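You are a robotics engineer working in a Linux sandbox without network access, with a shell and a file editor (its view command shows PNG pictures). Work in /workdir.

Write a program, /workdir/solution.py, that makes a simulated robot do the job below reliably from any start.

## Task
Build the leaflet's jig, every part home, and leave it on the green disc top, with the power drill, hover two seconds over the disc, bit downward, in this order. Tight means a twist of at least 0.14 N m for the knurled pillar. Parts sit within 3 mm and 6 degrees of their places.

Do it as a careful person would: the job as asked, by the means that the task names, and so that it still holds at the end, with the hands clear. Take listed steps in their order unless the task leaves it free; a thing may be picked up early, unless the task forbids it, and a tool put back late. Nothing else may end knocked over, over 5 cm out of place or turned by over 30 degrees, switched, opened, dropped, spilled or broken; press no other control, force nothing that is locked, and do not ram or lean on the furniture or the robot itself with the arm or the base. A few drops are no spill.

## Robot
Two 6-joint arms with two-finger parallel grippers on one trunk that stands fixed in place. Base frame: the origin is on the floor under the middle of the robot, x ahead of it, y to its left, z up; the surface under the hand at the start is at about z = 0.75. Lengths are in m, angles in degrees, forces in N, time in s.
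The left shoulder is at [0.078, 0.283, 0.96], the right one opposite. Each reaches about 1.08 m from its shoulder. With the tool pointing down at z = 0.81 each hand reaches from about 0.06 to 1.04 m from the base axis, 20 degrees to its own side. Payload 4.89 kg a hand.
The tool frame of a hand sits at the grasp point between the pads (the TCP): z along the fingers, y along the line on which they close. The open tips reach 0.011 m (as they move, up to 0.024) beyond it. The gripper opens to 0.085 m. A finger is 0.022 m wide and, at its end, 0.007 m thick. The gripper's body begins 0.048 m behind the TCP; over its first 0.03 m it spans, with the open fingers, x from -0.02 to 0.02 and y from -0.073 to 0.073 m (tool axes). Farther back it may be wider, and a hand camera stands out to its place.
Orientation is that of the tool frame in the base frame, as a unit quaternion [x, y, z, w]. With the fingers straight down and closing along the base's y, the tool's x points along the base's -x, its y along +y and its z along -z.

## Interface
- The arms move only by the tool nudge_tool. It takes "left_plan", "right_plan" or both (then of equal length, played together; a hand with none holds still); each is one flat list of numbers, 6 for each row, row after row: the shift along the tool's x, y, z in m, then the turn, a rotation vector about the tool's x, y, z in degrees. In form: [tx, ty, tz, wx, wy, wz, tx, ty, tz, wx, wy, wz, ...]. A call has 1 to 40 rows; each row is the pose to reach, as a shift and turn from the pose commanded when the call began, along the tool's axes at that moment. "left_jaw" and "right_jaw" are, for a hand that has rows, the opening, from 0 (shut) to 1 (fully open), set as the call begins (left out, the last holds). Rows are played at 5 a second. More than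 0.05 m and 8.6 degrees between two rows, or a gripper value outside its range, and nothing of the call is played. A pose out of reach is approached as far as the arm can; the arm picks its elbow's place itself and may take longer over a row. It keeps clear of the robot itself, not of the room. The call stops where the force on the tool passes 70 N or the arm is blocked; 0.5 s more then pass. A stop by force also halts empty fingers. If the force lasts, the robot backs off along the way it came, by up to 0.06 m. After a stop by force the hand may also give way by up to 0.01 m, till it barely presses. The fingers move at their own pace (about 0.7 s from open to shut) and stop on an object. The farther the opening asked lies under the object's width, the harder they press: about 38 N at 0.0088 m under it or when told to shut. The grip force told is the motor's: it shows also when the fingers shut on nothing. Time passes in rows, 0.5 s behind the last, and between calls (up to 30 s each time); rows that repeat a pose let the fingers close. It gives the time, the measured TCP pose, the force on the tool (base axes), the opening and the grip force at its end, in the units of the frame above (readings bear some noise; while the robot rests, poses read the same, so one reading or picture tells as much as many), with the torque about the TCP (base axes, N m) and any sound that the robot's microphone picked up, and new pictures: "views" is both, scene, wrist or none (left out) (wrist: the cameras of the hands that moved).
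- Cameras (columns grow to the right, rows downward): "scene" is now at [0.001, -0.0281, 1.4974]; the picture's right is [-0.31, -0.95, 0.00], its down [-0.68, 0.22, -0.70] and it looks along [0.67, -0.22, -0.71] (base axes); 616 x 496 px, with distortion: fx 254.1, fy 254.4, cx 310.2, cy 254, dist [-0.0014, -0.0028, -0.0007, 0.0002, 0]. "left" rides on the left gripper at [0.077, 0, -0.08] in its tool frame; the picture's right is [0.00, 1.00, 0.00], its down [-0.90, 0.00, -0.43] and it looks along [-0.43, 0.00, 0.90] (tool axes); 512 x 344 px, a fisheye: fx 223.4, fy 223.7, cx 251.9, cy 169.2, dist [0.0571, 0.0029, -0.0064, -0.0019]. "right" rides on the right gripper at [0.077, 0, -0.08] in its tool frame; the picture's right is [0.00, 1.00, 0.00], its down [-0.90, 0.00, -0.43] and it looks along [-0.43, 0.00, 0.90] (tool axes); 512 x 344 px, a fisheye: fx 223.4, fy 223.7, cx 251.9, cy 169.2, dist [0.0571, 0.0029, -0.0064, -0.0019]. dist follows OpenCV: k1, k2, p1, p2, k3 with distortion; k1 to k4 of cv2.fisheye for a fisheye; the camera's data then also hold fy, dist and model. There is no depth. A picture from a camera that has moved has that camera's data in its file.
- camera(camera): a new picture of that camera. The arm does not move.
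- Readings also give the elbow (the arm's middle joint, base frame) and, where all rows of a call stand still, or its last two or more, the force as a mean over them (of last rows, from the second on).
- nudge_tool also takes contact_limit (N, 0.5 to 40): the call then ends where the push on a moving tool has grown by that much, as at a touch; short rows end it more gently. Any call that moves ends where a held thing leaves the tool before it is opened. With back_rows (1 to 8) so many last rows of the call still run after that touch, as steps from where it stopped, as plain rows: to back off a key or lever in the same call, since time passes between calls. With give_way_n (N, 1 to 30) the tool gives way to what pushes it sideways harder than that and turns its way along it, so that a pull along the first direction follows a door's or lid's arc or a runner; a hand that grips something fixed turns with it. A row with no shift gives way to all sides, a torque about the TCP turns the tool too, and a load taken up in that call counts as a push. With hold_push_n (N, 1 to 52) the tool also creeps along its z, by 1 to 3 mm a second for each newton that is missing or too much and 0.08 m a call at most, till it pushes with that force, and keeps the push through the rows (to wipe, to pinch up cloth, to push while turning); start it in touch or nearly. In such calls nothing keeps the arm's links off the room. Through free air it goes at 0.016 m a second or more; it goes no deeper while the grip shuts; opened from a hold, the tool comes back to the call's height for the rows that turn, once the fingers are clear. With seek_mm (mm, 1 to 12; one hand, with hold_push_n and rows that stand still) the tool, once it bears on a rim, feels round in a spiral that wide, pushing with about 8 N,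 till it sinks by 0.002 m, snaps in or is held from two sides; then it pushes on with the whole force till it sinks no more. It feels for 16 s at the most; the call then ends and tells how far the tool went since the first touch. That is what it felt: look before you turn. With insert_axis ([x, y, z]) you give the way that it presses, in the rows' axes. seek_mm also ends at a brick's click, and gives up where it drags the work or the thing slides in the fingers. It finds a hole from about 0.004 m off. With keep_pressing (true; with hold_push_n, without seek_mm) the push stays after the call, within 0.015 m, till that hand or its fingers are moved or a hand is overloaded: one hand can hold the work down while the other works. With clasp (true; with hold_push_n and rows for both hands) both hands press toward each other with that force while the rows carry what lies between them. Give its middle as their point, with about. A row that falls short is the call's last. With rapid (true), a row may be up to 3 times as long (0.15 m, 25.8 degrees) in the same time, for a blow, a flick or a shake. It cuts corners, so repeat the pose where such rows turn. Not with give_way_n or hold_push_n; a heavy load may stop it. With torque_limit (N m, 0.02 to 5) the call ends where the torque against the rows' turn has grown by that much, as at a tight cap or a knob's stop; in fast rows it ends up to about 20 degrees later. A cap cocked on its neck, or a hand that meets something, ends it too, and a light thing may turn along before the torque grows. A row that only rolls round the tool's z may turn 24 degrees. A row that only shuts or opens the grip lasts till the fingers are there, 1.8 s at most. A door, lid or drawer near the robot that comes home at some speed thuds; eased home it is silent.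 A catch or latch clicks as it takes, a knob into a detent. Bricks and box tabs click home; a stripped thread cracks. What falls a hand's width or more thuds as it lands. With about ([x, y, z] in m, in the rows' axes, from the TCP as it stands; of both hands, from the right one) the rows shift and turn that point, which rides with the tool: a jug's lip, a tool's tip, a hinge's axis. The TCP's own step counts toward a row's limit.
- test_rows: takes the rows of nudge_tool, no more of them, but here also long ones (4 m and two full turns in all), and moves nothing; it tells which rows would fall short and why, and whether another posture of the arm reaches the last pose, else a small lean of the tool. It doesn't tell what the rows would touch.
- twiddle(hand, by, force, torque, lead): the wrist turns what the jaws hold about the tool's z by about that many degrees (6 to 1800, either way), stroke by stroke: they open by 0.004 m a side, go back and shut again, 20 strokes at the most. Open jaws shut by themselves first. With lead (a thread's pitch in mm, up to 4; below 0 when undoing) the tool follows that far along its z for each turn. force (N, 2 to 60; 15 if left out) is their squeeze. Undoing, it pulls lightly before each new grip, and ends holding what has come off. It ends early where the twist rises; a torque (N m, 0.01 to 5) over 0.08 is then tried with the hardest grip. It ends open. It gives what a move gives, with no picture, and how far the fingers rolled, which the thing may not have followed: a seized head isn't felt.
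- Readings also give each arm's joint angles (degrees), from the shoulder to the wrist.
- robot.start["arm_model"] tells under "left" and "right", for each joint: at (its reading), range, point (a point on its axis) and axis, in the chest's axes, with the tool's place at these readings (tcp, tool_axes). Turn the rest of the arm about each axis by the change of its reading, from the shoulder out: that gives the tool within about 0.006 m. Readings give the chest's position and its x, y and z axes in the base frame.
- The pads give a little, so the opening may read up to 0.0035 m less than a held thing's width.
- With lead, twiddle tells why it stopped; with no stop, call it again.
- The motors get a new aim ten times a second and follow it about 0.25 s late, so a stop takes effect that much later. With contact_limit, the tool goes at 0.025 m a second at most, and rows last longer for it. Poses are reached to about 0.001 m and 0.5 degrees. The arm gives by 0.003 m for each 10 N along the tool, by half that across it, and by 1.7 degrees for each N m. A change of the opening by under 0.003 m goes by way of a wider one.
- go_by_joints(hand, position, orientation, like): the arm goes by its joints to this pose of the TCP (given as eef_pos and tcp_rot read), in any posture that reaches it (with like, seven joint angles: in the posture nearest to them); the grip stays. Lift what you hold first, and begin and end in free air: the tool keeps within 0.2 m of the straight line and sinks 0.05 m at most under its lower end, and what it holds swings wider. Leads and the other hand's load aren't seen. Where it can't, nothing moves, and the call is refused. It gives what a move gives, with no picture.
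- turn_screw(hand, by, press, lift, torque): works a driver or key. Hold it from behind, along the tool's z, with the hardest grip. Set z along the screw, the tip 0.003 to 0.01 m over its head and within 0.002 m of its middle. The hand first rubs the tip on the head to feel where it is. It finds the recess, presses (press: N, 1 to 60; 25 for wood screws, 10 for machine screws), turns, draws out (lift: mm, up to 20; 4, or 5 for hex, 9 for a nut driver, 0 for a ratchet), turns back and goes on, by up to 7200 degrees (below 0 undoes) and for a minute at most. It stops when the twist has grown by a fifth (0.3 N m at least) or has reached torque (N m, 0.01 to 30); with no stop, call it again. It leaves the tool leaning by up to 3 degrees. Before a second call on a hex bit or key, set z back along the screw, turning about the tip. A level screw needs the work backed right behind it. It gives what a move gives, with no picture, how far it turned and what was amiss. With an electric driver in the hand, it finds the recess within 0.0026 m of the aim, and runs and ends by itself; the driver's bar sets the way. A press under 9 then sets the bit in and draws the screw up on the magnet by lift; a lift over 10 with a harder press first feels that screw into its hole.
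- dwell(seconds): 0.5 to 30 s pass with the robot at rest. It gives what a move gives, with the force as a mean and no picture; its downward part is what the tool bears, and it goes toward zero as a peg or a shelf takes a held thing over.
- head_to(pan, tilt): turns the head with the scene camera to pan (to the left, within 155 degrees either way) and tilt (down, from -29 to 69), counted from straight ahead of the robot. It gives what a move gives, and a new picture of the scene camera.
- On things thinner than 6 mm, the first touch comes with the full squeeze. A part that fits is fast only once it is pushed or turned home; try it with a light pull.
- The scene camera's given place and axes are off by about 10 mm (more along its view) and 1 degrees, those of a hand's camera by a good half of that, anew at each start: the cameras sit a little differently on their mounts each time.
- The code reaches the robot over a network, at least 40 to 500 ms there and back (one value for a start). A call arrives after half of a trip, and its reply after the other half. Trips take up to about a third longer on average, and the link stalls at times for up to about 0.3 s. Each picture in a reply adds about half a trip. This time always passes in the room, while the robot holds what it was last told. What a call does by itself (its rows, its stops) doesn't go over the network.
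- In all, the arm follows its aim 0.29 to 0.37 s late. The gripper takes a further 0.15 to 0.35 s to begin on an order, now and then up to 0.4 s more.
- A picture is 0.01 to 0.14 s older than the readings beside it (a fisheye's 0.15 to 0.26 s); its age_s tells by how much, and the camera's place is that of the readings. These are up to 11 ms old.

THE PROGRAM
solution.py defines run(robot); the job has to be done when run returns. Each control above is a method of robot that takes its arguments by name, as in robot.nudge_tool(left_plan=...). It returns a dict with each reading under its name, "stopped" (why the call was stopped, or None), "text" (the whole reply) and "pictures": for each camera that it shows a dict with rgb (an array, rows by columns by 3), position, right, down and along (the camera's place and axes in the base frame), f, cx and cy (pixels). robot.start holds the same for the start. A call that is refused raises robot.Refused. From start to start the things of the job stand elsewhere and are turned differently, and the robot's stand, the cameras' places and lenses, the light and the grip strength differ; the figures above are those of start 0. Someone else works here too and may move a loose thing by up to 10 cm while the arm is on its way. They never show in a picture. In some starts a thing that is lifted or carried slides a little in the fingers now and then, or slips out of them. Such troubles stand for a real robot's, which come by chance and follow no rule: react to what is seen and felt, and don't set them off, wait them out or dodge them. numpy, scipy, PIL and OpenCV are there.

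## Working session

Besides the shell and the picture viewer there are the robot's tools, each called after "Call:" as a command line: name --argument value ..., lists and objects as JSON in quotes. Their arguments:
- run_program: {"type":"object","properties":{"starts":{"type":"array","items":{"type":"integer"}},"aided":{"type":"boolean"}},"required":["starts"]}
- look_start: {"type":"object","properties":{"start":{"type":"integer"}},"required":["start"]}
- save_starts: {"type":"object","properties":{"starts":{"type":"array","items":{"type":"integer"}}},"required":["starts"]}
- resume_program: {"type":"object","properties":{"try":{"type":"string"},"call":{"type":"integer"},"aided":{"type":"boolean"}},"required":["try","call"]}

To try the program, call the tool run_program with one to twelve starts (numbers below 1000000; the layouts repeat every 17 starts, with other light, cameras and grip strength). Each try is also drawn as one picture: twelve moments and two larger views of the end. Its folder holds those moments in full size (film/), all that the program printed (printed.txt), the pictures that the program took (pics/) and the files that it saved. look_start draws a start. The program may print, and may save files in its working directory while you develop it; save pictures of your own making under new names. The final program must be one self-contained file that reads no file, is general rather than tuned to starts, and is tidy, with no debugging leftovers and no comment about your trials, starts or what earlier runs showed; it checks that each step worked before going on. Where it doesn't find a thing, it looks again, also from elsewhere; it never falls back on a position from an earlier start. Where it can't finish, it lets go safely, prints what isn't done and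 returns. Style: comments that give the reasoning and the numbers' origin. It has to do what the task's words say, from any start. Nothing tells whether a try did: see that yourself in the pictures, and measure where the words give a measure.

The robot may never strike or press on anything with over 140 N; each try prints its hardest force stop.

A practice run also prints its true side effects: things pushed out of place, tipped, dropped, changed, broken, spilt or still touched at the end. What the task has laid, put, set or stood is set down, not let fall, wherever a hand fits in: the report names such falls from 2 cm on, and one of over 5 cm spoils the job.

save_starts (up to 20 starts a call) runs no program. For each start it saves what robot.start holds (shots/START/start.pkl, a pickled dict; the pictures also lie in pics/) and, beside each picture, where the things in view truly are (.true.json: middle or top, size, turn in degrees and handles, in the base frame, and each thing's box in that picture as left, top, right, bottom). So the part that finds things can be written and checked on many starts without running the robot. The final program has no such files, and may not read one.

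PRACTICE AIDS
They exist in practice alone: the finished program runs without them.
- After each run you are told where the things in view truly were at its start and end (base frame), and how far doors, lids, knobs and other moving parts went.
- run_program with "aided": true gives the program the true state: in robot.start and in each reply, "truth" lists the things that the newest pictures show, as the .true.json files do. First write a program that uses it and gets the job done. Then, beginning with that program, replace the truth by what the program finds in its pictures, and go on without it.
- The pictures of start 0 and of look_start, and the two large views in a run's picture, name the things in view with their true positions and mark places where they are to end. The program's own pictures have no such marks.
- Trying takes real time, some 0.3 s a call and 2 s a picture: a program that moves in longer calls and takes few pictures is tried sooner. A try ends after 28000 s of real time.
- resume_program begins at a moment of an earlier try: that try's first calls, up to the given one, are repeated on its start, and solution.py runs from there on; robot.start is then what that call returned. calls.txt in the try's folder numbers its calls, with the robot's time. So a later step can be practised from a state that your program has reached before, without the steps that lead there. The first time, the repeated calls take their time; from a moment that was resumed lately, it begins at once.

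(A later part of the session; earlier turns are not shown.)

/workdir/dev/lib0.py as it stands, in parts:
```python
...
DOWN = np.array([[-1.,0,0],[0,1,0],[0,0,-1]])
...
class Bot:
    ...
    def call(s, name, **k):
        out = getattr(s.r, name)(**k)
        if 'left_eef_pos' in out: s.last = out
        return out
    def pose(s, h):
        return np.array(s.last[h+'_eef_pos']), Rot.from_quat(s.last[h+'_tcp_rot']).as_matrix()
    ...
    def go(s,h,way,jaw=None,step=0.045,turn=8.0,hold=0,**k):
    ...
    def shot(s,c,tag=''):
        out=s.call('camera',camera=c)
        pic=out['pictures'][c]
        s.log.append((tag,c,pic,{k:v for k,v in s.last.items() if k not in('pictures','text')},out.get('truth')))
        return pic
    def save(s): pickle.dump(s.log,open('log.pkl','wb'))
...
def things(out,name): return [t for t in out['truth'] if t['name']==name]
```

Call:
run_program --starts '[0]' --aided true

```text
start 0: the program ran to its end; ended at 30 s after 24 calls; force stops 0; side effects: none; picture: runs/003_start0/film.png
truly, at the start (base frame, m): green disc top top [0.735, -0.425, 0.997], turned -1.0 degrees; jig base middle [0.715, 0.26, 0.777], turned -90.0 degrees; jig bridge middle [0.632, 0.26, 0.776], turned -90.0 degrees; knurled pillar middle [0.555, 0.355, 0.78], turned 0.0 degrees; drill bush middle [0.521, 0.032, 0.762], turned 64.0 degrees; knurled pillar middle [0.463, 0.342, 0.771], turned 148.0 degrees; drill bush middle [0.448, 0.207, 0.762], turned -125.0 degrees; power drill middle [0.861, 0.141, 0.888], turned 173.0 degrees; round green disc middle [0.736, -0.425, 0.888], turned -1.0 degrees
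truly, at the end (base frame, m): green disc top top [0.735, -0.425, 0.997], turned -1.0 degrees; jig base middle [0.715, 0.26, 0.777], turned -90.0 degrees; jig bridge middle [0.632, 0.26, 0.776], turned -90.0 degrees; knurled pillar middle [0.555, 0.355, 0.78], turned 0.0 degrees; drill bush middle [0.521, 0.032, 0.762], turned 64.0 degrees; knurled pillar middle [0.463, 0.342, 0.771], turned 148.0 degrees; drill bush middle [0.448, 0.207, 0.762], turned -125.0 degrees; power drill middle [0.861, 0.141, 0.888], turned 173.0 degrees; round green disc middle [0.736, -0.425, 0.888], turned -1.0 degrees; drill torque collar middle [0.775, 0.152, 0.948], turned to 240.0 degrees (shut 0.0, open 240.0); drill chuck middle [0.738, 0.156, 0.948], turned to 0.0 degrees (shut 0.0, open 360.0); drill speed switch middle [0.845, 0.143, 0.982], slid to 0.0 (shut 0.0, open 0.012); battery release button middle [0.784, 0.15, 0.787], turned to -0.0 degrees (shut 0.0, open 12.0); drill battery middle [0.843, 0.143, 0.776], turned 173.0 degrees; jig board middle [0.64, 0.26, 0.76], turned -90.0 degrees; leaflet middle [1.127, 0.166, 0.883], turned -93.0 degrees
truly, parts that move: drill speed switch slides from 0 (shut) to 12 (open) mm: 0 at the start, 0 to 0 on the way, 0 at the end; drill torque collar turns from 0 (shut) to 240 (open) degrees: 240 at the start, 240 to 240 on the way, 240 at the end; drill chuck turns from 0 (shut) to 360 (open) degrees: 0 at the start, 0 to 0 on the way, 0 at the end; battery release button turns from 0 (shut) to 12 (open) degrees: -0 at the start, -0 to -0 on the way, -0 at the end; drill trigger slides from 0 (shut) to 9 (open) mm: -0 at the start, -0 to -0 on the way, -0 at the end; drill direction switch slides from -5 (shut) to 5 (open) mm: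 5 at the start, 5 to 5 on the way, 5 at the end
.0492]
[{'name': 'green disc top', 'top': [0.735, -0.425, 0.997], 'size': [0.32, 0.32], 'yaw': -1.0}, {'name': 'jig base', 'centre': [0.715, 0.26, 0.777], 'size': [0.176, 0.054, 0.014], 'yaw': -90.0, 'tilt': 0, 'foot_top_z': [0.77, 0.784]}, {'name': 'jig bridge', 'centre': [0.632, 0.26, 0.776], 'size': [0.16, 0.04, 0.012], 'yaw': -90.0, 'tilt': 0, 'foot_top_z': [0.77, 0.782]}, {'name': 'knurled pillar', 'centre': [0.555, 0.355, 0.78], 'size': [0.025, 0.025, 0.042], 'yaw': 0.0, 'tilt': 0, 'foot_top_z': [0.759, 0.801]}, {'name': 'drill bush', 'centre': [0.521, 0.032, 0.762], 'size': [0.024, 0.024, 0.024], 'yaw': 64.0, 'tilt': 0, 'foot_top_z': [0.75, 0.774]}, {'name': 'knurled pillar', 'centre': [0.463, 0.342, 0.771], 'size': [0.025, 0.025, 0.042], 'yaw': 148.0, 'tilt': 0, 'foot_top_z': [0.75, 0.792]}, {'name': 'drill bush', 'centre': [0.448, 0.207, 0.762], 'size': [0.024, 0.024, 0.024], 'yaw': -125.0, 'tilt': 0, 'foot_top_z': [0.75, 0.774]}, {'name': 'power drill', 'centre': [0.861, 0.141, 0.888], 'size': [0.152, 0.07, 0.183], 'yaw': 173.0, 'tilt': 180, 'foot_top_z': [0.797, 0.98], 'handles': [[0.865, 0.14, 0.86]]}, {'name': 'round green disc', 'centre': [0.736, -0.425, 0.888], 'size': [0.673, 0.672, 0.218], 'yaw': -1.0, 'tilt': 0, 'foot_top_z': [0.779, 0.997]}, {'name': 'drill torque collar', 'centre': [0.775, 0.152, 0.948], 'handles': [[0.774, 0.152, 0.948]], 'moves': 'turns', 'axis': [-0.99, 0.12, 0.0], 'pivot': [0.784, 0.15, 0.948], 'now': 240.0, 'shut_open': [0.0, 240.0]}, {'name': 'drill chuck', 'centre': [0.738, 0.156, 0.948], 'moves': 'turns', 'axis': [-0.99, 0.12, 0.0], 'pivot': [0.754, 0.154, 0.948], 'now': 0.0, 'shut_open': [0.0, 360.0]}, {'name': 'drill speed switch', 'centre': [0.845, 0.143, 0.982], 'handles': [[0.845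, 0.143, 0.986]], 'moves': 'slides', 'axis': [-0.99, 0.12, 0.0], 'now': 0.0, 'shut_open': [0.0, 0.012]}, {'name': 'battery release button', 'centre': [0.784, 0.15, 0.787], 'handles': [[0.78, 0.151, 0.792]], 'moves': 'turns', 'axis': [0.12, 0.99, 0.0], 'pivot': [0.785, 0.15, 0.775], 'now': -0.0, 'shut_open': [0.0, 12.0]}, {'name': 'drill battery', 'centre': [0.843, 0.143, 0.776], 'size': [0.118, 0.076, 0.052], 'yaw': 173.0, 'tilt': 180, 'foot_top_z': [0.75, 0.801]}, {'name': 'jig board', 'centre': [0.64, 0.26, 0.76], 'size': [0.26, 0.24, 0.02], 'yaw': -90.0, 'tilt': 0, 'foot_top_z': [0.75, 0.77]}, {'name': 'leaflet', 'centre': [1.127, 0.166, 0.883], 'size': [0.42, 0.193, 0.265], 'yaw': -93.0, 'tilt': 0, 'foot_top_z': [0.75, 1.015]}]
```

```bash
cd /workdir; ls runs/003_start0 runs/003_start0/*/; cat runs/003_start0/calls.txt | cut -c1-200; cut -c1-300 runs/003_start0/printed.txt | head -60; cat > dev/mont.py <<'EOF'
import sys,cv2,numpy as np,glob
def mont(files,out,cols=2,scale=2):
    ims=[cv2.imread(f) if isinstance(f,str) else f for f in files]
    ims=[cv2.resize(i,None,fx=scale,fy=scale,interpolation=cv2.INTER_CUBIC) for i in ims]
    H=max(i.shape[0] for i in ims);W=max(i.shape[1] for i in ims)
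    ims=[cv2.copyMakeBorder(i,0,H-i.shape[0],0,W-i.shape[1],cv2.BORDER_CONSTANT) for i in ims]
    while len(ims)%cols: ims.append(ims[0]*0)
    cv2.imwrite(out,np.vstack([np.hstack(ims[r:r+cols]) for r in range(0,len(ims),cols)]))
if __name__=='__main__':
    mont(sys.argv[4:],sys.argv[1],int(sys.argv[2]),float(sys.argv[3]))
EOF
```

```text
runs/003_start0:
calls.txt
film
film.png
log.pkl
pics
printed.txt
solution.py

runs/003_start0/film/:
00_0s.png
01_5s.png
02_5s.png
03_12s.png
04_12s.png
05_18s.png
06_18s.png
07_24s.png
08_24s.png
09_30s.png
10_30s.png
11_30s.png

runs/003_start0/pics/:
000_left.json
000_left.png
000_right.json
000_right.png
000_scene.json
000_scene.png
002_left.json
002_left.png
005_left.json
005_left.png
008_left.json
008_left.png
011_left.json
011_left.png
013_left.json
013_left.png
015_left.json
015_left.png
018_left.json
018_left.png
020_left.json
020_left.png
022_left.json
022_left.png
026_left.json
026_left.png
029_left.json
029_left.png
1 3.3 s nudge_tool
2 3.5 s camera
3 5.3 s nudge_tool
4 5.5 s camera
5 7.5 s nudge_tool
6 9.5 s nudge_tool
7 9.6 s camera
8 11.7 s nudge_tool
9 11.8 s camera
10 13.6 s nudge_tool
11 13.8 s camera
12 15.4 s nudge_tool
13 15.6 s camera
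14 17.7 s nudge_tool
15 17.8 s camera
16 20.3 s nudge_tool
17 20.4 s camera
18 21.7 s nudge_tool
19 21.9 s camera
20 24.1 s nudge_tool
21 27.3 s nudge_tool
22 27.4 s camera
23 29.9 s nudge_tool
24 30.0 s camera
[{'name': 'green disc top', 'top': [0.735, -0.425, 0.997], 'size': [0.32, 0.32], 'yaw': -1.0}, {'name': 'jig base', 'centre': [0.715, 0.26, 0.777], 'size': [0.176, 0.054, 0.014], 'yaw': -90.0, 'tilt': 0, 'foot_top_z': [0.77, 0.784]}, {'name': 'jig bridge', 'centre': [0.632, 0.26, 0.776], 'size': [0.
[0.85517322 0.26       1.05318962]
time_s: 3.3
left_eef_pos: [0.8558, 0.2596, 1.0541]
left_tcp_rot: [0.0, 0.966, 0.0, 0.258]
left_wrist_force: [0.8, 0.0, 0.3]
left_mean force: [0.67, -0.08, 0.15]
left_ft_torque: [0.01, -0.02, -0.02]
left_width: 0.0853
left_grasp_force: 0.0
left_joint angles: [2.2, 30.8, 0.0, 75.6, 136.4, 91.1, 1.9]
left_elbow: [0.2779, 0.402, 1.3253]
right_eef_pos: [0.3841, -0.0541, 1.2072]
right_tcp_rot: [0.0, 1.0, 0.001, 0.0]
right_wrist_force: [0.7, -0.6, 0.6]
right_mean force: [-0.04, -0.16, 0.04]
right_ft_torque: [0.01, -0.01, -0.03]
right_width: 0.0854
right_grasp_force: 0.0
right_joint angles: [32.5, -2.3, 0.0, 82.9, 80.6, 90.0, 32.5]
right_elbow: [0.0414, -0.4234, 1.3864]
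left joints allow a turn about the tool's z of: [170.0, -170.0]
chest position: [-0.0, -0.0001, 0.9599]
chest axes: [[1.0, -0.0001, 0.0], [0.0001, 1.0, 0.0], [0.0, 0.0, 1.0]]
head pan, tilt: [-17.9, 45.6]
[0.93813732 0.32884277 0.98179494]
time_s: 5.3
left_eef_pos: [0.9383, 0.3288, 0.9812]
left_tcp_rot: [0.084, 0.95, -0.028, 0.301]
left_wrist_force: [-0.1, 0.0, 0.6]
left_mean force: [0.67, -0.21, 0.18]
left_ft_torque: [0.03, -0.02, 0.04]
left_width: 0.0853
left_grasp_force: 0.1
left_joint angles: [-5.3, 42.5, 0.0, 70.1, 146.8, 81.0, -12.6]
left_elbow: [0.3464, 0.4375, 1.2721]
right_eef_pos: [0.3842, -0.0539, 1.2071]
right_tcp_rot: [0.0, 1.0, 0.001, 0.0]
right_wrist_force: [-0.3, 0.3, -0.4]
right_mean force: [0.03, 0.22, 0.02]
right_ft_torque: [0.0, 0.02, -0.01]
right_width: 0.0854
right_grasp_force: 0.1
right_joint angles: [32.5, -2.3, 0.0, 82.9, 80.6, 90.0, 32.6]
right_elbow: [0.0414, -0.4234, 1.3864]
left joints allow a turn about the tool's z of: [160.0, -180.0]
chest position: [0.0001, -0.0001, 0.9599]
chest axes: [[1.0, 0.0, -0.0001], [0.0, 1.0, 0.0], [0.0001, 0.0, 1.0]]
head pan, tilt: [-17.9, 45.6]
[0.70931637 0.26       0.8718875 ]
[0.7091 0.2589 0.8718]
[0.646  0.26   0.8775]
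[0.6456 0.2601 0.8778]
[0.5589   0.355    0.850425]
[0.5577 0.3558 0.8504]
[0.4712 0.342  0.8344]
[0.4717 0.3411 0.834 ]
[0.4562 0.207  0.8244]
[0.4557 0.2065 0.8254]
[0.41288604 0.207      0.81460412]
```

```bash
cd /workdir; P=runs/003_start0/pics; python3 -c "
import sys; sys.path.insert(0,'dev')
from mont import mont
import cv2
mont([cv2.rotate(cv2.imread('$P/%03d_left.png'%i),cv2.ROTATE_180) for i in (2,5)],'pics/a.png',1,2.4)
mont([cv2.rotate(cv2.imread('$P/%03d_left.png'%i),cv2.ROTATE_180) for i in (8,11,13,15,18,20,22,26,29)],'pics/b.png',3,1.3)
"
```

```text
(no output)
```

View /workdir/pics/a.png

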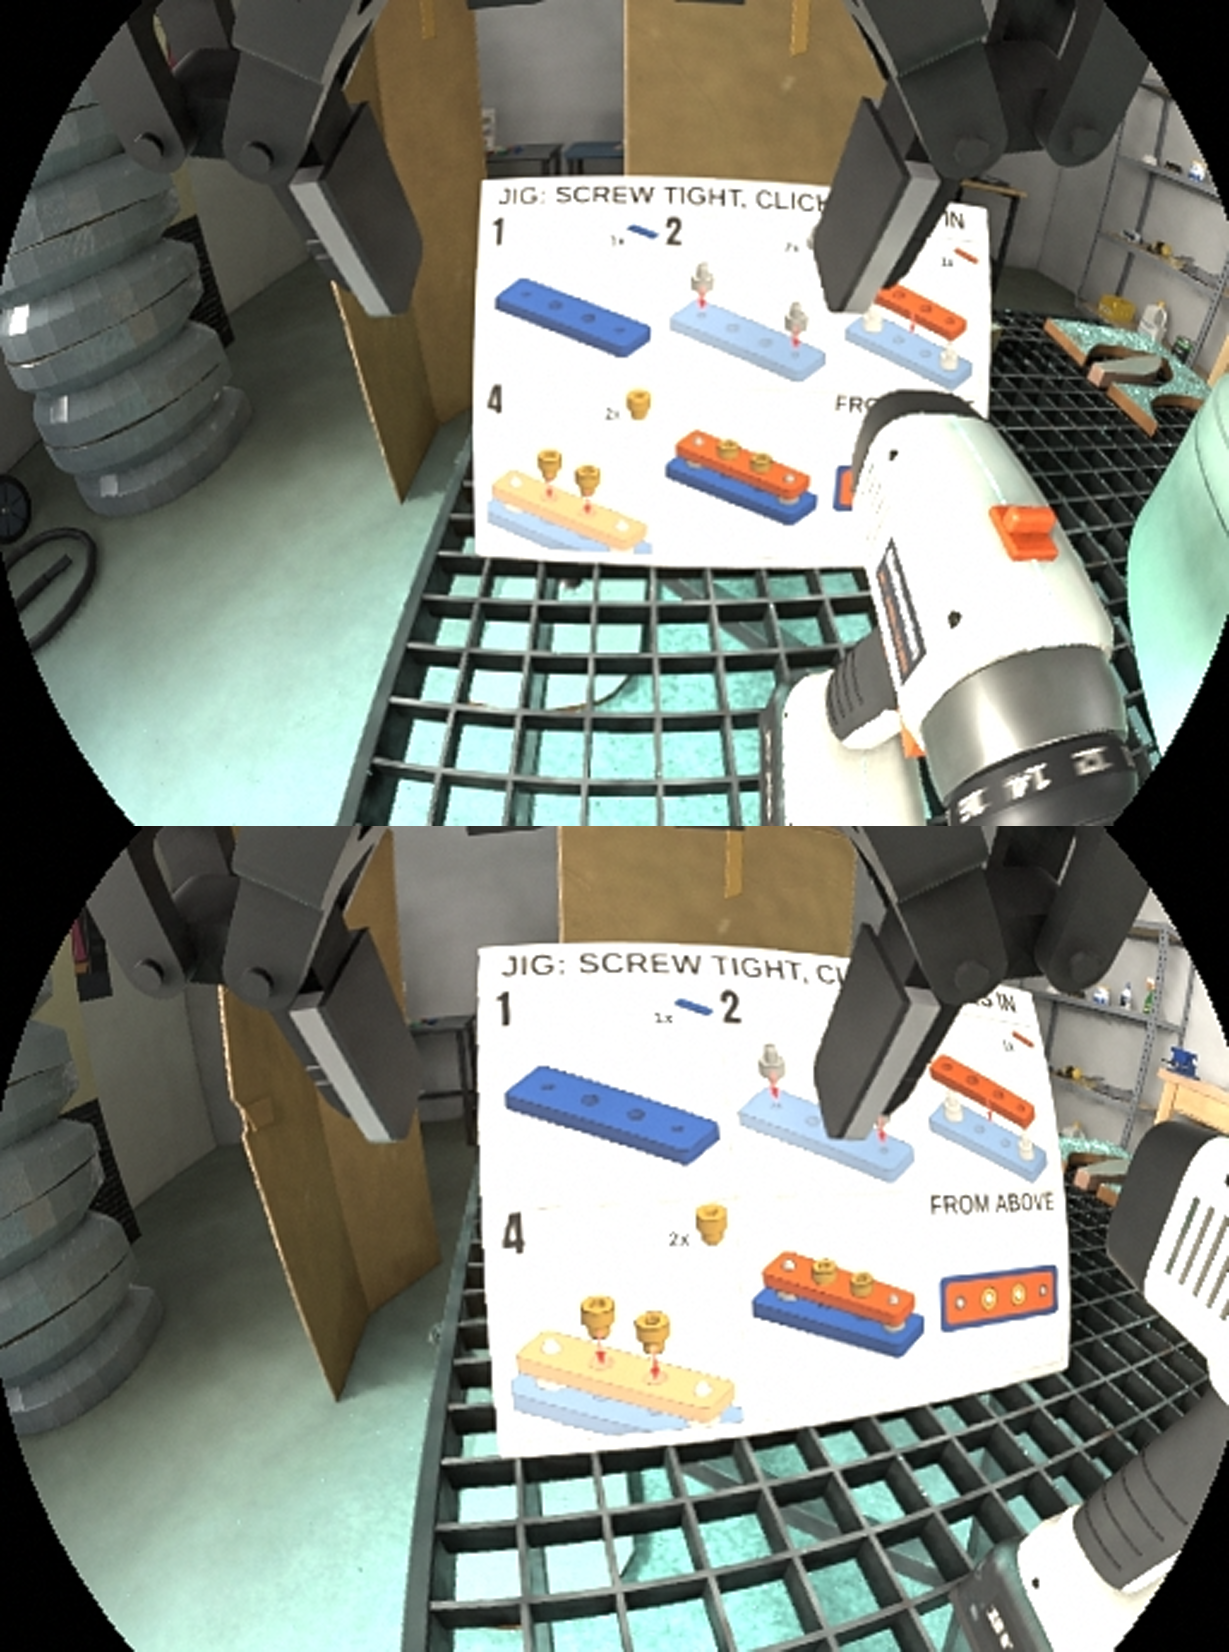

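View /workdir/pics/b.png

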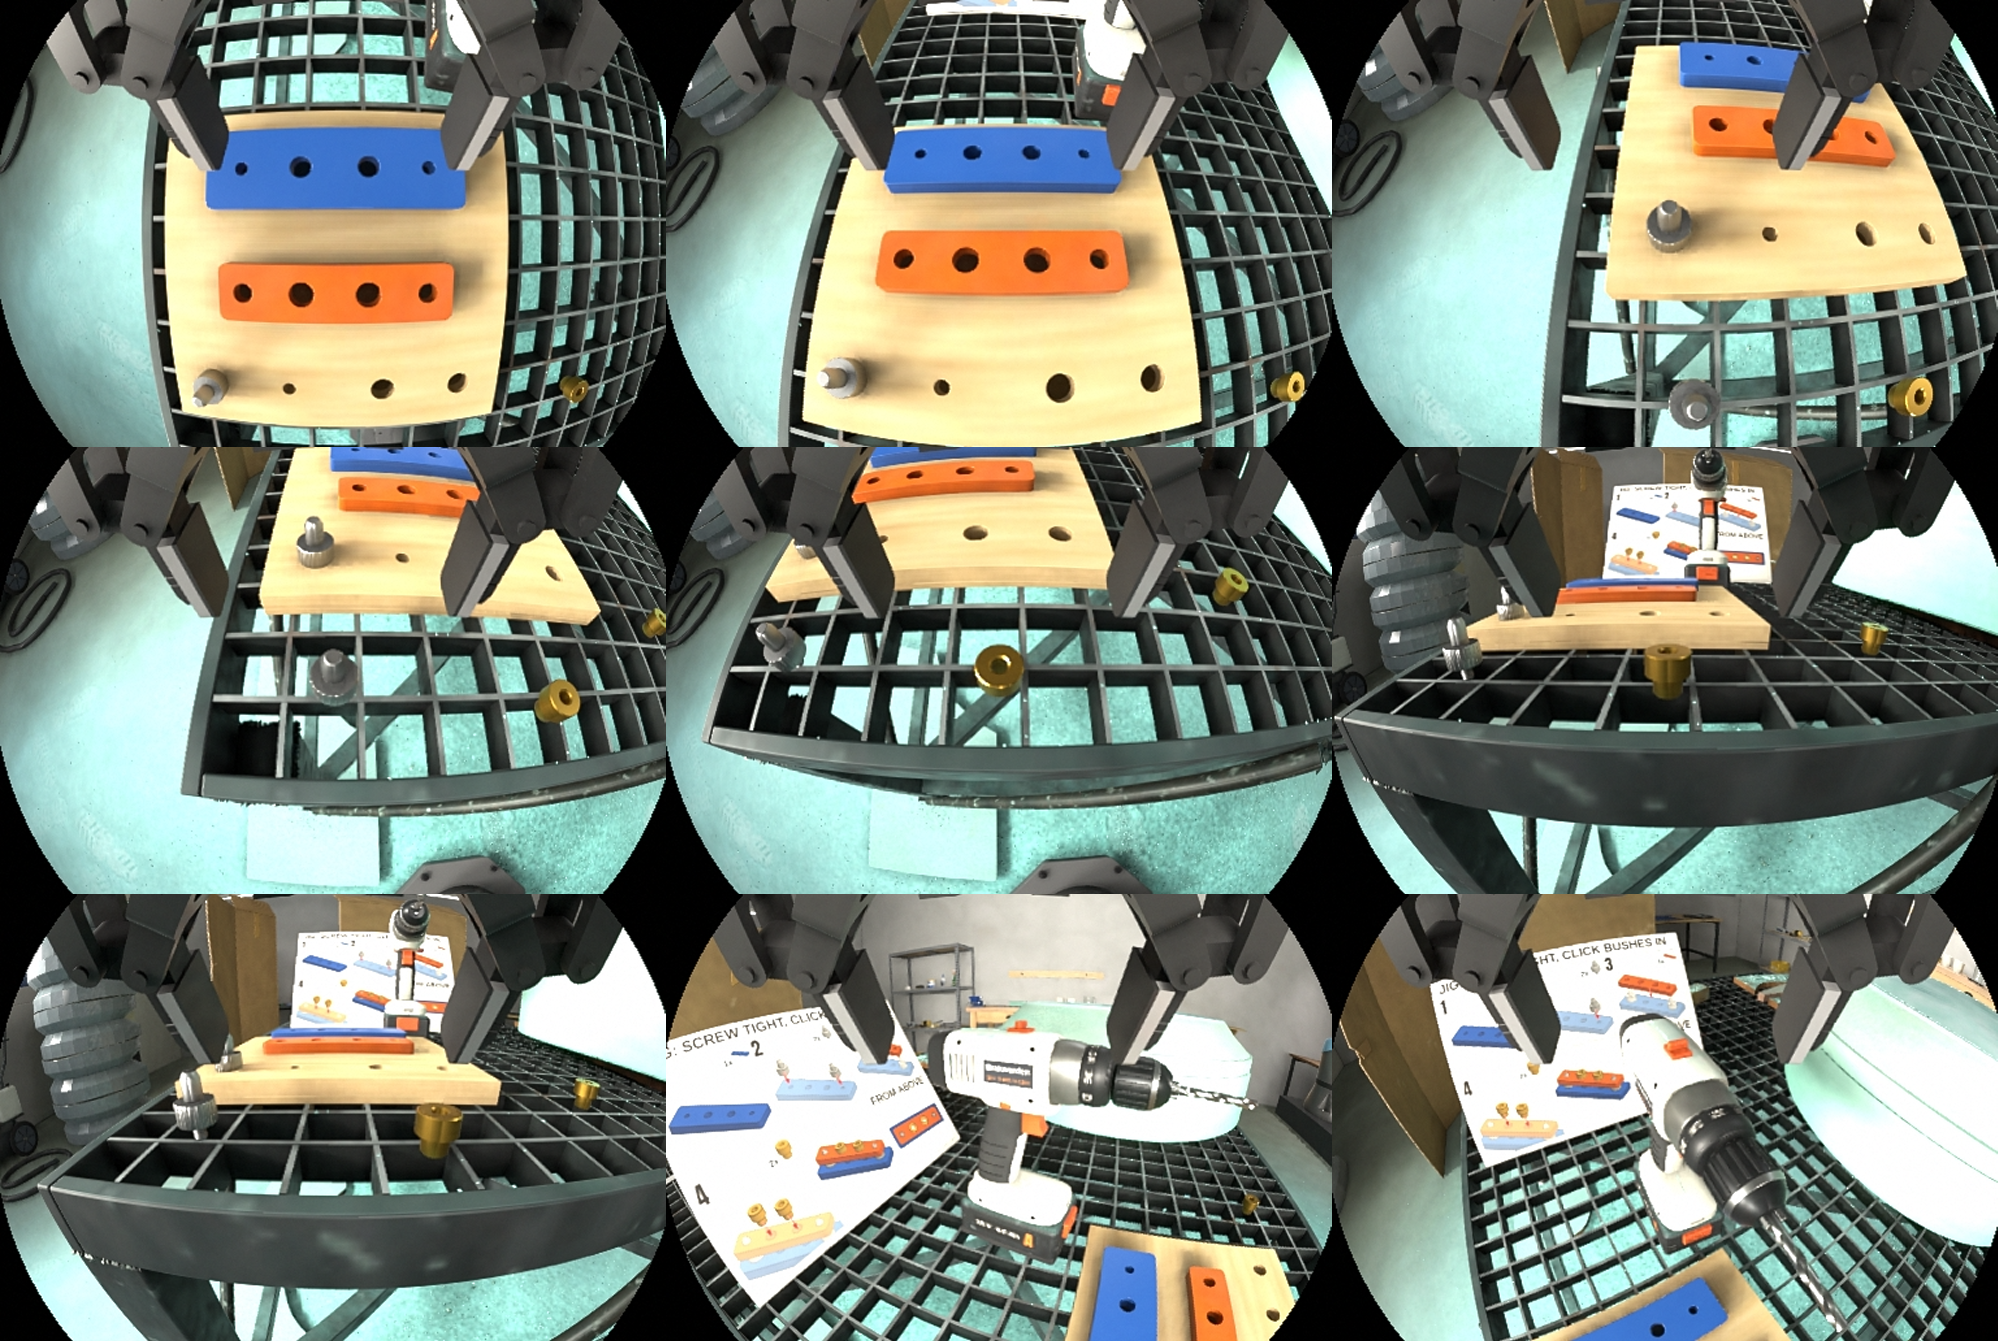

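```bash
cd /workdir; cat > dev/cam0.py <<'EOF'
import numpy as np, cv2
class Cam:
    def __init__(s,pic):
        s.rgb=pic.get('rgb'); s.p=np.array(pic['position'],float)
        A=np.array([pic['right'],pic['down'],pic['along']],float).T
        u,_,v=np.linalg.svd(A); s.R=u@v
        s.K=np.array([[pic['f'],0,pic['cx']],[0,pic.get('fy',pic['f']),pic['cy']],[0,0,1.]])
        s.d=np.array(pic['dist'],float); s.fish=pic['model']=='fisheye'
    def proj(s,P):
        P=np.asarray(P,float); c=(P-s.p)@s.R
        r=np.hypot(c[...,0],c[...,1])+1e-12
        if s.fish:
            t=np.arctan2(r,c[...,2]); t2=t*t; k=s.d
            m=t*(1+t2*(k[0]+t2*(k[1]+t2*(k[2]+t2*k[3]))))/r
            x,y=c[...,0]*m,c[...,1]*m
        else:
            z=np.maximum(c[...,2],1e-3); x,y=c[...,0]/z,c[...,1]/z; r2=x*x+y*y; k=s.d
            g=1+k[0]*r2+k[1]*r2*r2+k[4]*r2**3
            x,y=x*g+2*k[2]*x*y+k[3]*(r2+2*x*x), y*g+k[2]*(r2+2*y*y)+2*k[3]*x*y
        return np.stack([x*s.K[0,0]+s.K[0,2],y*s.K[1,1]+s.K[1,2]],-1)
    def ray(s,uv):
        uv=np.asarray(uv,float); x=(uv[...,0]-s.K[0,2])/s.K[0,0]; y=(uv[...,1]-s.K[1,2])/s.K[1,1]
        if s.fish:
            td=np.hypot(x,y)+1e-12; t=td.copy(); k=s.d
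            for _ in range(8):
                t2=t*t; t=td/(1+t2*(k[0]+t2*(k[1]+t2*(k[2]+t2*k[3]))))
            c=np.stack([x/td*np.sin(t),y/td*np.sin(t),np.cos(t)],-1)
        else:
            c=np.stack([x,y,np.ones_like(x)],-1); c/=np.linalg.norm(c,axis=-1,keepdims=True)
        return c@s.R.T
    def warp(s,o,a,b,na,nb):
        i,j=np.meshgrid(np.arange(na),np.arange(nb))
        uv=s.proj(np.array(o)+i[...,None]*np.array(a)+j[...,None]*np.array(b)).astype(np.float32)
        return cv2.remap(s.rgb,uv[...,0],uv[...,1],cv2.INTER_CUBIC)
def grid(im,step,col=(255,0,255)):
    o=im.copy()
    o[::step]=col;o[:,::step]=col
    return cv2.addWeighted(o,0.35,im,0.65,0)
EOF
cat > /tmp/a.py <<'EOF'
import sys,pickle; sys.path.insert(0,'dev')
from cam0 import *; from mont import mont
L=pickle.load(open('runs/003_start0/log.pkl','rb'))
C=[Cam(l[2]) for l in L]
r=0.00025
a=grid(C[2].warp((0.76,0.36,0.783),(0,-r,0),(-r,0,0),800,640),40)
# drill side
d=np.array([np.cos(np.radians(173)),np.sin(np.radians(173)),0]); r=0.0005
o=np.array([0.865,0.14,1.02])-d*0.1
b=grid(C[9].warp(o,d*r,(0,0,-r),800,600),40)
r=0.0001
c=grid(C[8].warp((0.463,0.342+0.04,0.81),(0,-r,0),(0,0,-r),800,640),50)
e=grid(C[7].warp((0.448,0.207+0.04,0.81),(0,-r,0),(0,0,-r),800,640),50)
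mont([x[...,::-1] for x in (a,b,c,e)],'pics/a.png',2,1)
EOF
python3 /tmp/a.py
```

```text
(no output)
```

View /workdir/pics/a.png

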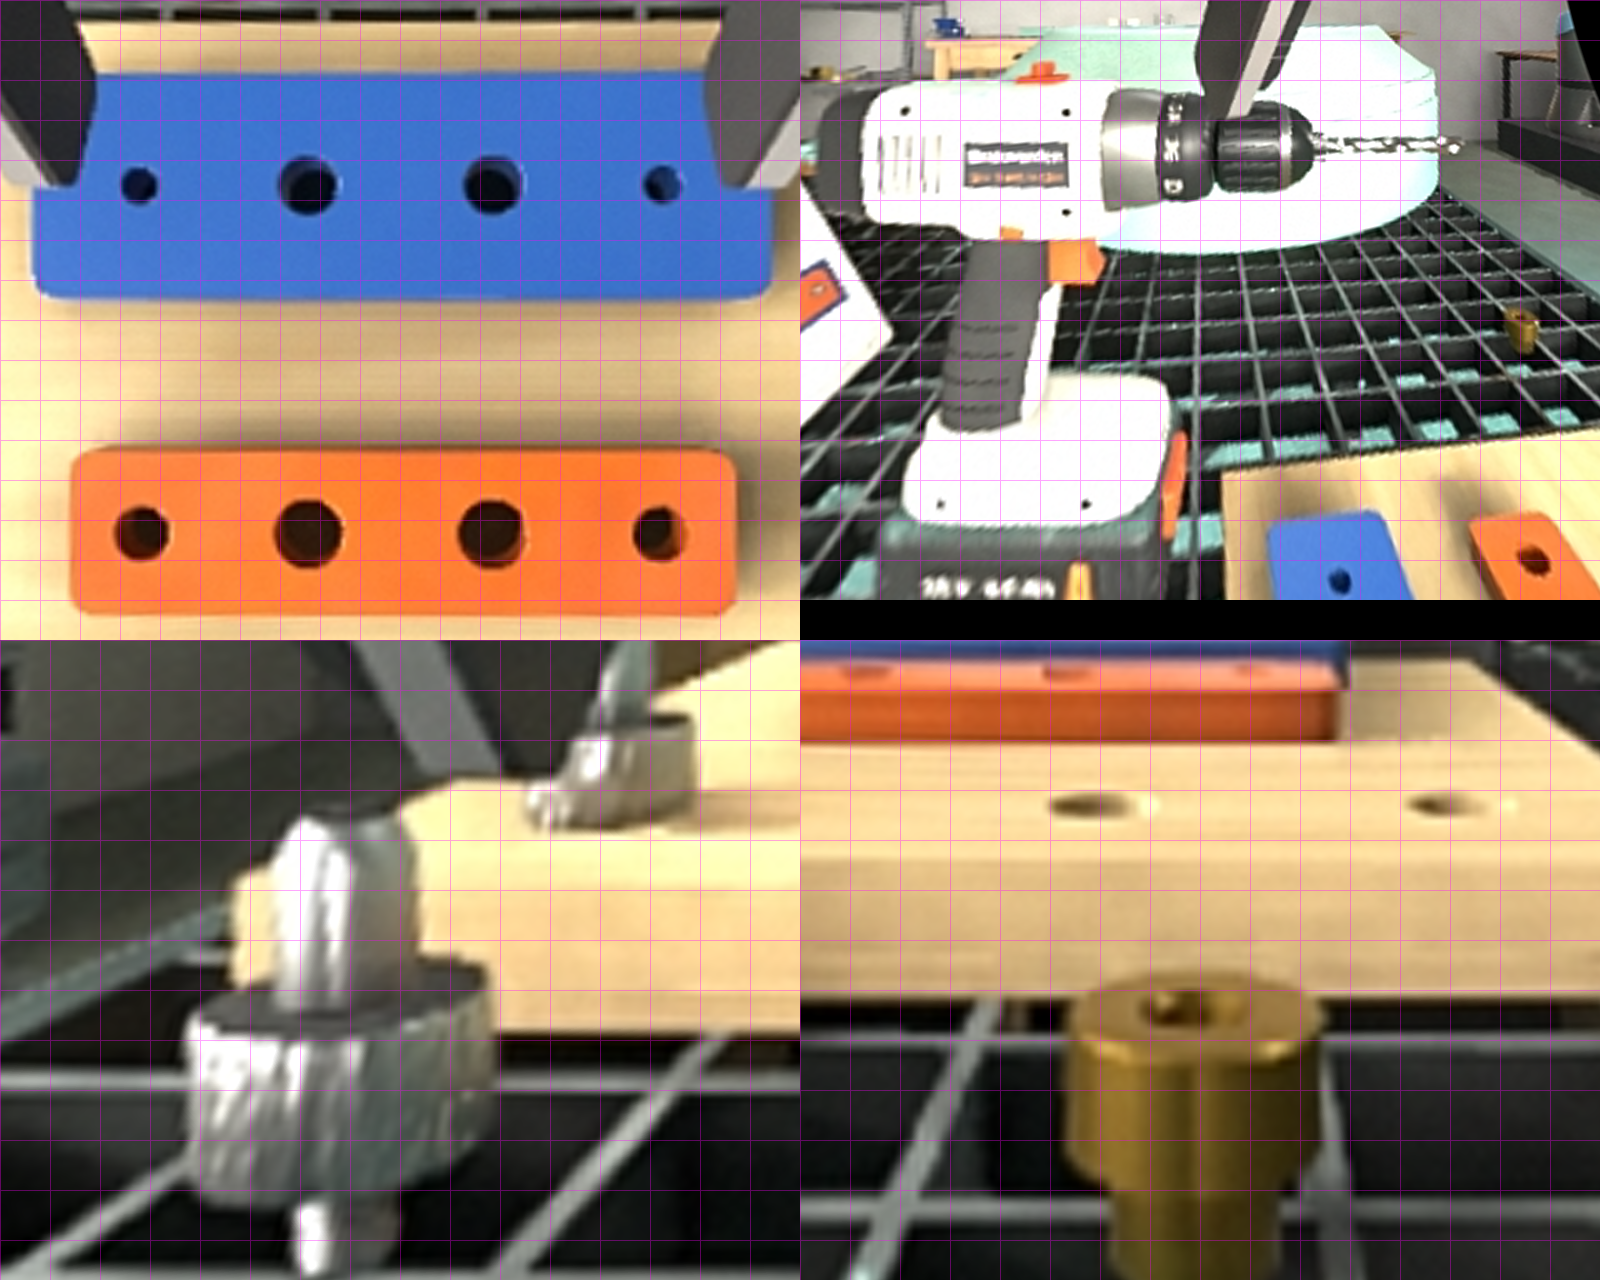

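```bash
cd /workdir; cat >> dev/lib0.py <<'EOF'
def rep(o,h,tag=''):
    p=np.array(o[h+'_eef_pos']); R=Rot.from_quat(o[h+'_tcp_rot']).as_matrix()
    known=('time_s','left_','right_','chest','head pan','left joints','right joints','truth')
    extra=[l for l in o['text'].split('\n') if not l.startswith(known)]
    print(f"[{o['time_s']:.1f}] {tag}: p={p} rv={np.round(Rot.from_matrix(R@DOWN.T).as_rotvec(degrees=True),1)} F={o.get(h+'_mean force',o[h+'_wrist_force'])} T={o[h+'_ft_torque']} w={o[h+'_width']} g={o[h+'_grasp_force']} stop={o['stopped']} {[e[:300] for e in extra]}")
def tru(o,names):
    for t in o.get('truth',[]):
        if any(n in t['name'] for n in names): print('     ',t['name'],t.get('centre'),t.get('yaw'),t.get('tilt'),t.get('foot_top_z'))
EOF
cat > dev/ex2.py <<'EOF'
def run(robot):
    b=Bot(robot); st=robot.start; h='left'
    base=np.array(things(st,'jig base')[0]['centre'])
    pil=things(st,'knurled pillar')
    t=pil[1]; c=np.array(t['centre']); foot=t['foot_top_z'][0]
    g=np.array([c[0],c[1],foot+0.037])
    o=b.go(h,[(g+[0,0,0.15],DOWN),(g+[0,0,0.05],DOWN)],jaw=0.55,hold=1); rep(o,h,'above')
    o=b.go(h,[(g,DOWN)],step=0.015,hold=1); rep(o,h,'down')
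    o=b.go(h,[(g,DOWN)],hold=1); rep(o,h,'down')
    b.shot(h,'before')
    o=b.go(h,[(g,DOWN)],jaw=0,hold=3); rep(o,h,'shut')
    b.shot(h,'held'); tru(b.last,['pillar'])
    hole=np.array([base[0],base[1]+0.062,0.784])
    o=b.go(h,[(g+[0,0,0.07],DOWN),(hole+[0,0,0.08],DOWN),(hole+[0,0,0.037+0.004],DOWN)],hold=1,step=0.03); rep(o,h,'over')
    o=b.go(h,[(hole+[0,0,0.037+0.003],DOWN)],hold=1); rep(o,h,'over')
    b.shot(h,'over'); tru(b.last,['pillar','base'])
    o=b.go(h,[(hole+[0,0,0.037-0.012],DOWN)],step=0.002,contact_limit=4); rep(o,h,'touch')
    b.shot(h,'in'); tru(b.last,['pillar','base'])
    o=b.go(h,[b.pose(h)],hold=3,hold_push_n=6,seek_mm=3); rep(o,h,'seek')
    b.shot(h,'in'); tru(b.last,['pillar','base'])
    for i in range(5):
        o=b.call('twiddle',hand=h,by=720,lead=1.25,torque=0.25); rep(o,h,'twiddle')
        b.shot(h,'tw'); tru(b.last,['pillar','base'])
    b.go(h,[(b.pose(h)[0]+[0,0,0.08],None)],jaw=0.6)
    b.shot(h,'end'); tru(b.last,['pillar','base'])
    b.save()
EOF
cat dev/lib0.py dev/ex2.py > solution.py
```

```text
(no output)
```

Call:
run_program --starts '[1]' --aided true

```text
start 1: the program ran to its end; ended at 170 s after 25 calls; force stops 0; side effects: none; picture: runs/004_start1/film.png
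truly, at the start (base frame, m): green disc top top [0.822, -0.344, 0.997], turned 1.0 degrees; jig base middle [0.815, 0.26, 0.777], turned -90.0 degrees; jig bridge middle [0.732, 0.26, 0.776], turned -90.0 degrees; knurled pillar middle [0.542, 0.134, 0.771], turned -170.0 degrees; drill bush middle [0.544, 0.301, 0.762], turned 20.0 degrees; knurled pillar middle [0.538, 0.374, 0.771], turned 143.0 degrees; drill bush middle [0.655, 0.165, 0.77], turned 0.0 degrees; power drill middle [0.978, 0.063, 0.888], turned 176.0 degrees; round green disc middle [0.823, -0.344, 0.888], turned 1.0 degrees
truly, at the end (base frame, m): green disc top top [0.822, -0.344, 0.997], turned 1.0 degrees; jig base middle [0.784, 0.265, 0.777], turned -119.0 degrees; jig bridge middle [0.718, 0.266, 0.776], turned -109.0 degrees; knurled pillar middle [0.542, 0.134, 0.771], turned -170.0 degrees; drill bush middle [0.544, 0.301, 0.762], turned 20.0 degrees; knurled pillar middle [0.814, 0.319, 0.794], turned 114.0 degrees; drill bush middle [0.655, 0.165, 0.77], turned 0.0 degrees; power drill middle [0.978, 0.063, 0.888], turned 176.0 degrees; round green disc middle [0.823, -0.344, 0.888], turned 1.0 degrees; jig board middle [0.74, 0.26, 0.76], turned -90.0 degrees; drill chuck middle [0.853, 0.071, 0.948], turned to 0.0 degrees (shut 0.0, open 360.0); drill torque collar middle [0.891, 0.068, 0.948], turned to 240.0 degrees (shut 0.0, open 240.0); battery release button middle [0.9, 0.068, 0.787], turned to -0.0 degrees (shut 0.0, open 12.0); drill speed switch middle [0.962, 0.064, 0.982], slid to 0.0 (shut 0.0, open 0.012); drill battery middle [0.96, 0.064, 0.776], turned 176.0 degrees; leaflet middle [1.262, 0.257, 0.883], turned -90.0 degrees
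truly, parts that move: battery release button turns from 0 (shut) to 12 (open) degrees: -0 at the start, -0 to -0 on the way, -0 at the end; drill chuck turns from 0 (shut) to 360 (open) degrees: 0 at the start, 0 to 0 on the way, 0 at the end; drill torque collar turns from 0 (shut) to 240 (open) degrees: 240 at the start, 240 to 240 on the way, 240 at the end; drill speed switch slides from 0 (shut) to 12 (open) mm: 0 at the start, 0 to 0 on the way, 0 at the end; drill trigger slides from 0 (shut) to 9 (open) mm: -0 at the start, -0 to -0 on the way, -0 at the end
r [0.814, 0.321, 0.799] 144.0 0 [0.778, 0.82]
[69.4] twiddle: p=[0.8133 0.3209 0.8133] rv=[-0.6  0.2  0.1] F=[0.11, 0.21, 0.0] T=[0.0, 0.01, -0.02] w=0.0381 g=0.0 stop=None ['fingers rolled: 720.0', 'strokes: 6']
      jig base [0.814, 0.259, 0.777] -90.0 0 [0.77, 0.784]
      knurled pillar [0.542, 0.134, 0.771] -170.0 0 [0.75, 0.792]
      knurled pillar [0.814, 0.321, 0.797] 144.0 0 [0.776, 0.818]
[130.6] twiddle: p=[0.8127 0.3204 0.8124] rv=[-1.4  0.2 14.4] F=[-0.12, -0.12, 0.06] T=[0.03, -0.03, 0.0] w=0.0381 g=0.1 stop=it turns too hard, or the strokes slip, at about 0.23 N m ['fingers rolled: 690.0', 'strokes: 7', 'stopped: it turns too hard, or the strokes slip, at about 0.23 N m']
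      jig base [0.801, 0.259, 0.777] -101.0 0 [0.77, 0.784]
      knurled pillar [0.542, 0.134, 0.771] -170.0 0 [0.75, 0.792]
      knurled pillar [0.813, 0.32, 0.794] 138.0 0 [0.773, 0.815]
[143.4] twiddle: p=[0.8129 0.3202 0.8124] rv=[-1.   0.  -1.3] F=[-0.14, 0.05, -0.07] T=[-0.02, 0.01, -0.01] w=0.0381 g=0.1 stop=the twist at the wrist rose to the torque asked for ['fingers rolled: 1.0', 'strokes: 2', 'stopped: the twist at the wrist rose to the torque asked for']
      jig base [0.793, 0.261, 0.777] -108.0 0 [0.77, 0.784]
      knurled pillar [0.542, 0.134, 0.771] -170.0 0 [0.75, 0.792]
      knurled pillar [0.813, 0.32, 0.794] 125.0 0 [0.773, 0.815]
[156.0] twiddle: p=[0.813  0.32   0.8123] rv=[-0.8  0.  -7.2] F=[-0.25, 0.04, 0.03] T=[0.02, 0.02, 0.02] w=0.0381 g=0.0 stop=the twist at the wrist rose to the torque asked for ['fingers rolled: 1.0', 'strokes: 2', 'stopped: the twist at the wrist rose to the torque asked for']
      jig base [0.788, 0.263, 0.777] -114.0 0 [0.77, 0.784]
      knurled pillar [0.542, 0.134, 0.771] -170.0 0 [0.75, 0.792]
      knurled pillar [0.813, 0.32, 0.794] 119.0 0 [0.773, 0.815]
[168.3] twiddle: p=[0.8132 0.3198 0.8122] rv=[ -0.6   0.  -12.4] F=[-0.16, 0.11, -0.06] T=[-0.01, 0.03, 0.02] w=0.0381 g=0.1 stop=the twist at the wrist rose to the torque asked for ['fingers rolled: 1.0', 'strokes: 2', 'stopped: the twist at the wrist rose to the torque asked for']
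      jig base [0.784, 0.265, 0.777] -119.0 0 [0.77, 0.784]
      knurled pillar [0.542, 0.134, 0.771] -170.0 0 [0.75, 0.792]
      knurled pillar [0.814, 0.319, 0.794] 114.0 0 [0.773, 0.815]
      jig base [0.784, 0.265, 0.777] -119.0 0 [0.77, 0.784]
      knurled pillar [0.542, 0.134, 0.771] -170.0 0 [0.75, 0.792]
      knurled pillar [0.814, 0.319, 0.794] 114.0 0 [0.773, 0.815]
```

```bash
cd /workdir; head -32 runs/004_start1/printed.txt; cat runs/004_start1/calls.txt | tr '\n' ';'; python3 -c "
import sys,pickle; sys.path.insert(0,'dev')
from mont import mont
import cv2
L=pickle.load(open('runs/004_start1/log.pkl','rb'))
mont([l[2]['rgb'][::-1,::-1,::-1].copy() for l in [L[0],L[1],L[2],L[3],L[6],L[-1]]],'pics/b.png',3,1.3)
"
```

```text
[3.7] above: p=[0.5397 0.3751 0.8373] rv=[0. 0. 0.] F=[0.4, 0.8, 0.7] T=[-0.01, -0.05, 0.0] w=0.047 g=0.0 stop=None []
[5.3] down: p=[0.5361 0.3743 0.7867] rv=[0. 0. 0.] F=[-0.2, 0.1, 0.4] T=[-0.02, -0.02, 0.0] w=0.047 g=0.0 stop=None []
[6.4] down: p=[0.5378 0.3729 0.7868] rv=[0. 0. 0.] F=[0.2, -0.8, -0.2] T=[0.02, 0.02, 0.01] w=0.047 g=0.1 stop=None []
[8.0] shut: p=[0.5378 0.373  0.7868] rv=[0. 0. 0.] F=[-0.29, 0.43, 0.03] T=[0.0, 0.0, 0.0] w=0.0246 g=21.5 stop=None []
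      knurled pillar [0.542, 0.134, 0.771] -170.0 0 [0.75, 0.792]
      knurled pillar [0.538, 0.373, 0.771] 143.0 1 [0.75, 0.792]
[12.0] over: p=[0.8169 0.324  0.8253] rv=[0. 0. 0.] F=[0.9, -0.4, -1.3] T=[0.04, 0.0, 0.03] w=0.0246 g=22.2 stop=None []
[13.1] over: p=[0.8142 0.3213 0.8238] rv=[0. 0. 0.] F=[-0.5, 0.4, -1.6] T=[-0.03, 0.0, -0.04] w=0.0246 g=22.2 stop=None []
      jig base [0.815, 0.26, 0.777] -90.0 0 [0.77, 0.784]
      knurled pillar [0.542, 0.134, 0.771] -170.0 0 [0.75, 0.792]
      knurled pillar [0.814, 0.321, 0.808] 144.0 1 [0.787, 0.829]
STOP stopped in row 5 (left hand): the force on the tool changed by as much as was asked; the commanded pose now lies on the row's line, as far along as the tool got
[14.7] touch: p=[0.8142 0.321  0.8201] rv=[0. 0. 0.] F=[0.8, 1.3, 0.1] T=[0.04, 0.03, 0.02] w=0.0246 g=22.3 stop=stopped in row 5 (left hand): the force on the tool changed by as much as was asked; the commanded pose now lies on the row's line, as far along as the tool got ["stopped in row 5 (left hand): the force on the tool changed by as much as was asked; the commanded pose now lies on the row's line, as far along as the tool got"]
      jig base [0.815, 0.26, 0.777] -90.0 0 [0.77, 0.784]
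      knurled pillar [0.542, 0.134, 0.771] -170.0 0 [0.75, 0.792]
      knurled pillar [0.815, 0.321, 0.804] 144.0 1 [0.783, 0.826]
STOP stopped in row 4 (left hand): it sank and bears again, or is held from two sides; the commanded pose is now the measured one
[17.8] seek: p=[0.8134 0.3212 0.815 ] rv=[-0.2  0.   0. ] F=[-0.92, 1.22, 3.51] T=[0.01, -0.02, -0.01] w=0.0246 g=21.8 stop=stopped in row 4 (left hand): it sank and bears again, or is held from two sides; the commanded pose is now the measured one ['the left tool went since the first touch: [-0.0008, 0.0004, -0.0053]', 'stopped in row 4 (left hand): it sank and bears again, or is held from two sides; the commanded pose is now the measured one']
      jig base [0.814, 0.259, 0.777] -90.0 0 [0.77, 0.784]
      knurled pillar [0.542, 0.134, 0.771] -170.0 0 [0.75, 0.792]
      knurled pillar [0.814, 0.321, 0.799] 144.0 0 [0.778, 0.82]
[69.4] twiddle: p=[0.8133 0.3209 0.8133] rv=[-0.6  0.2  0.1] F=[0.11, 0.21, 0.0] T=[0.0, 0.01, -0.02] w=0.0381 g=0.0 stop=None ['fingers rolled: 720.0', 'strokes: 6']
      jig base [0.814, 0.259, 0.777] -90.0 0 [0.77, 0.784]
      knurled pillar [0.542, 0.134, 0.771] -170.0 0 [0.75, 0.792]
      knurled pillar [0.814, 0.321, 0.797] 144.0 0 [0.776, 0.818]
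[130.6] twiddle: p=[0.8127 0.3204 0.8124] rv=[-1.4  0.2 14.4] F=[-0.12, -0.12, 0.06] T=[0.03, -0.03, 0.0] w=0.0381 g=0.1 stop=it turns too hard, or the strokes slip, at about 0.23 N m ['fingers rolled: 690.0', 'strokes: 7', 'stopped: it turns too hard, or the strokes slip, at about 0.23 N m']
      jig base [0.801, 0.259, 0.777] -101.0 0 [0.77, 0.784]
      knurled pillar [0.542, 0.134, 0.771] -170.0 0 [0.75, 0.792]
      knurled pillar [0.813, 0.32, 0.794] 138.0 0 [0.773, 0.815]
[143.4] twiddle: p=[0.8129 0.3202 0.8124] rv=[-1.   0.  -1.3] F=[-0.14, 0.05, -0.07] T=[-0.02, 0.01, -0.01] w=0.0381 g=0.1 stop=the twist at the wrist rose to the torque asked for ['fingers rolled: 1.0', 'strokes: 2', 'stopped: the twist at the wrist rose to the torque asked for']
      jig base [0.793, 0.261, 0.777] -108.0 0 [0.77, 0.784]
      knurled pillar [0.542, 0.134, 0.771] -170.0 0 [0.75, 0.792]
1 3.7 s nudge_tool;2 5.3 s nudge_tool;3 6.4 s nudge_tool;4 6.5 s camera;5 8.0 s nudge_tool;6 8.1 s camera;7 12.0 s nudge_tool;8 13.1 s nudge_tool;9 13.1 s camera;10 14.7 s nudge_tool;11 14.8 s camera;12 17.8 s nudge_tool;13 17.8 s camera;14 69.4 s twiddle;15 69.5 s camera;16 130.6 s twiddle;17 130.7 s camera;18 143.4 s twiddle;19 143.4 s camera;20 156.0 s twiddle;21 156.0 s camera;22 168.3 s twiddle;23 168.3 s camera;24 170.1 s nudge_tool;25 170.1 s camera;
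```

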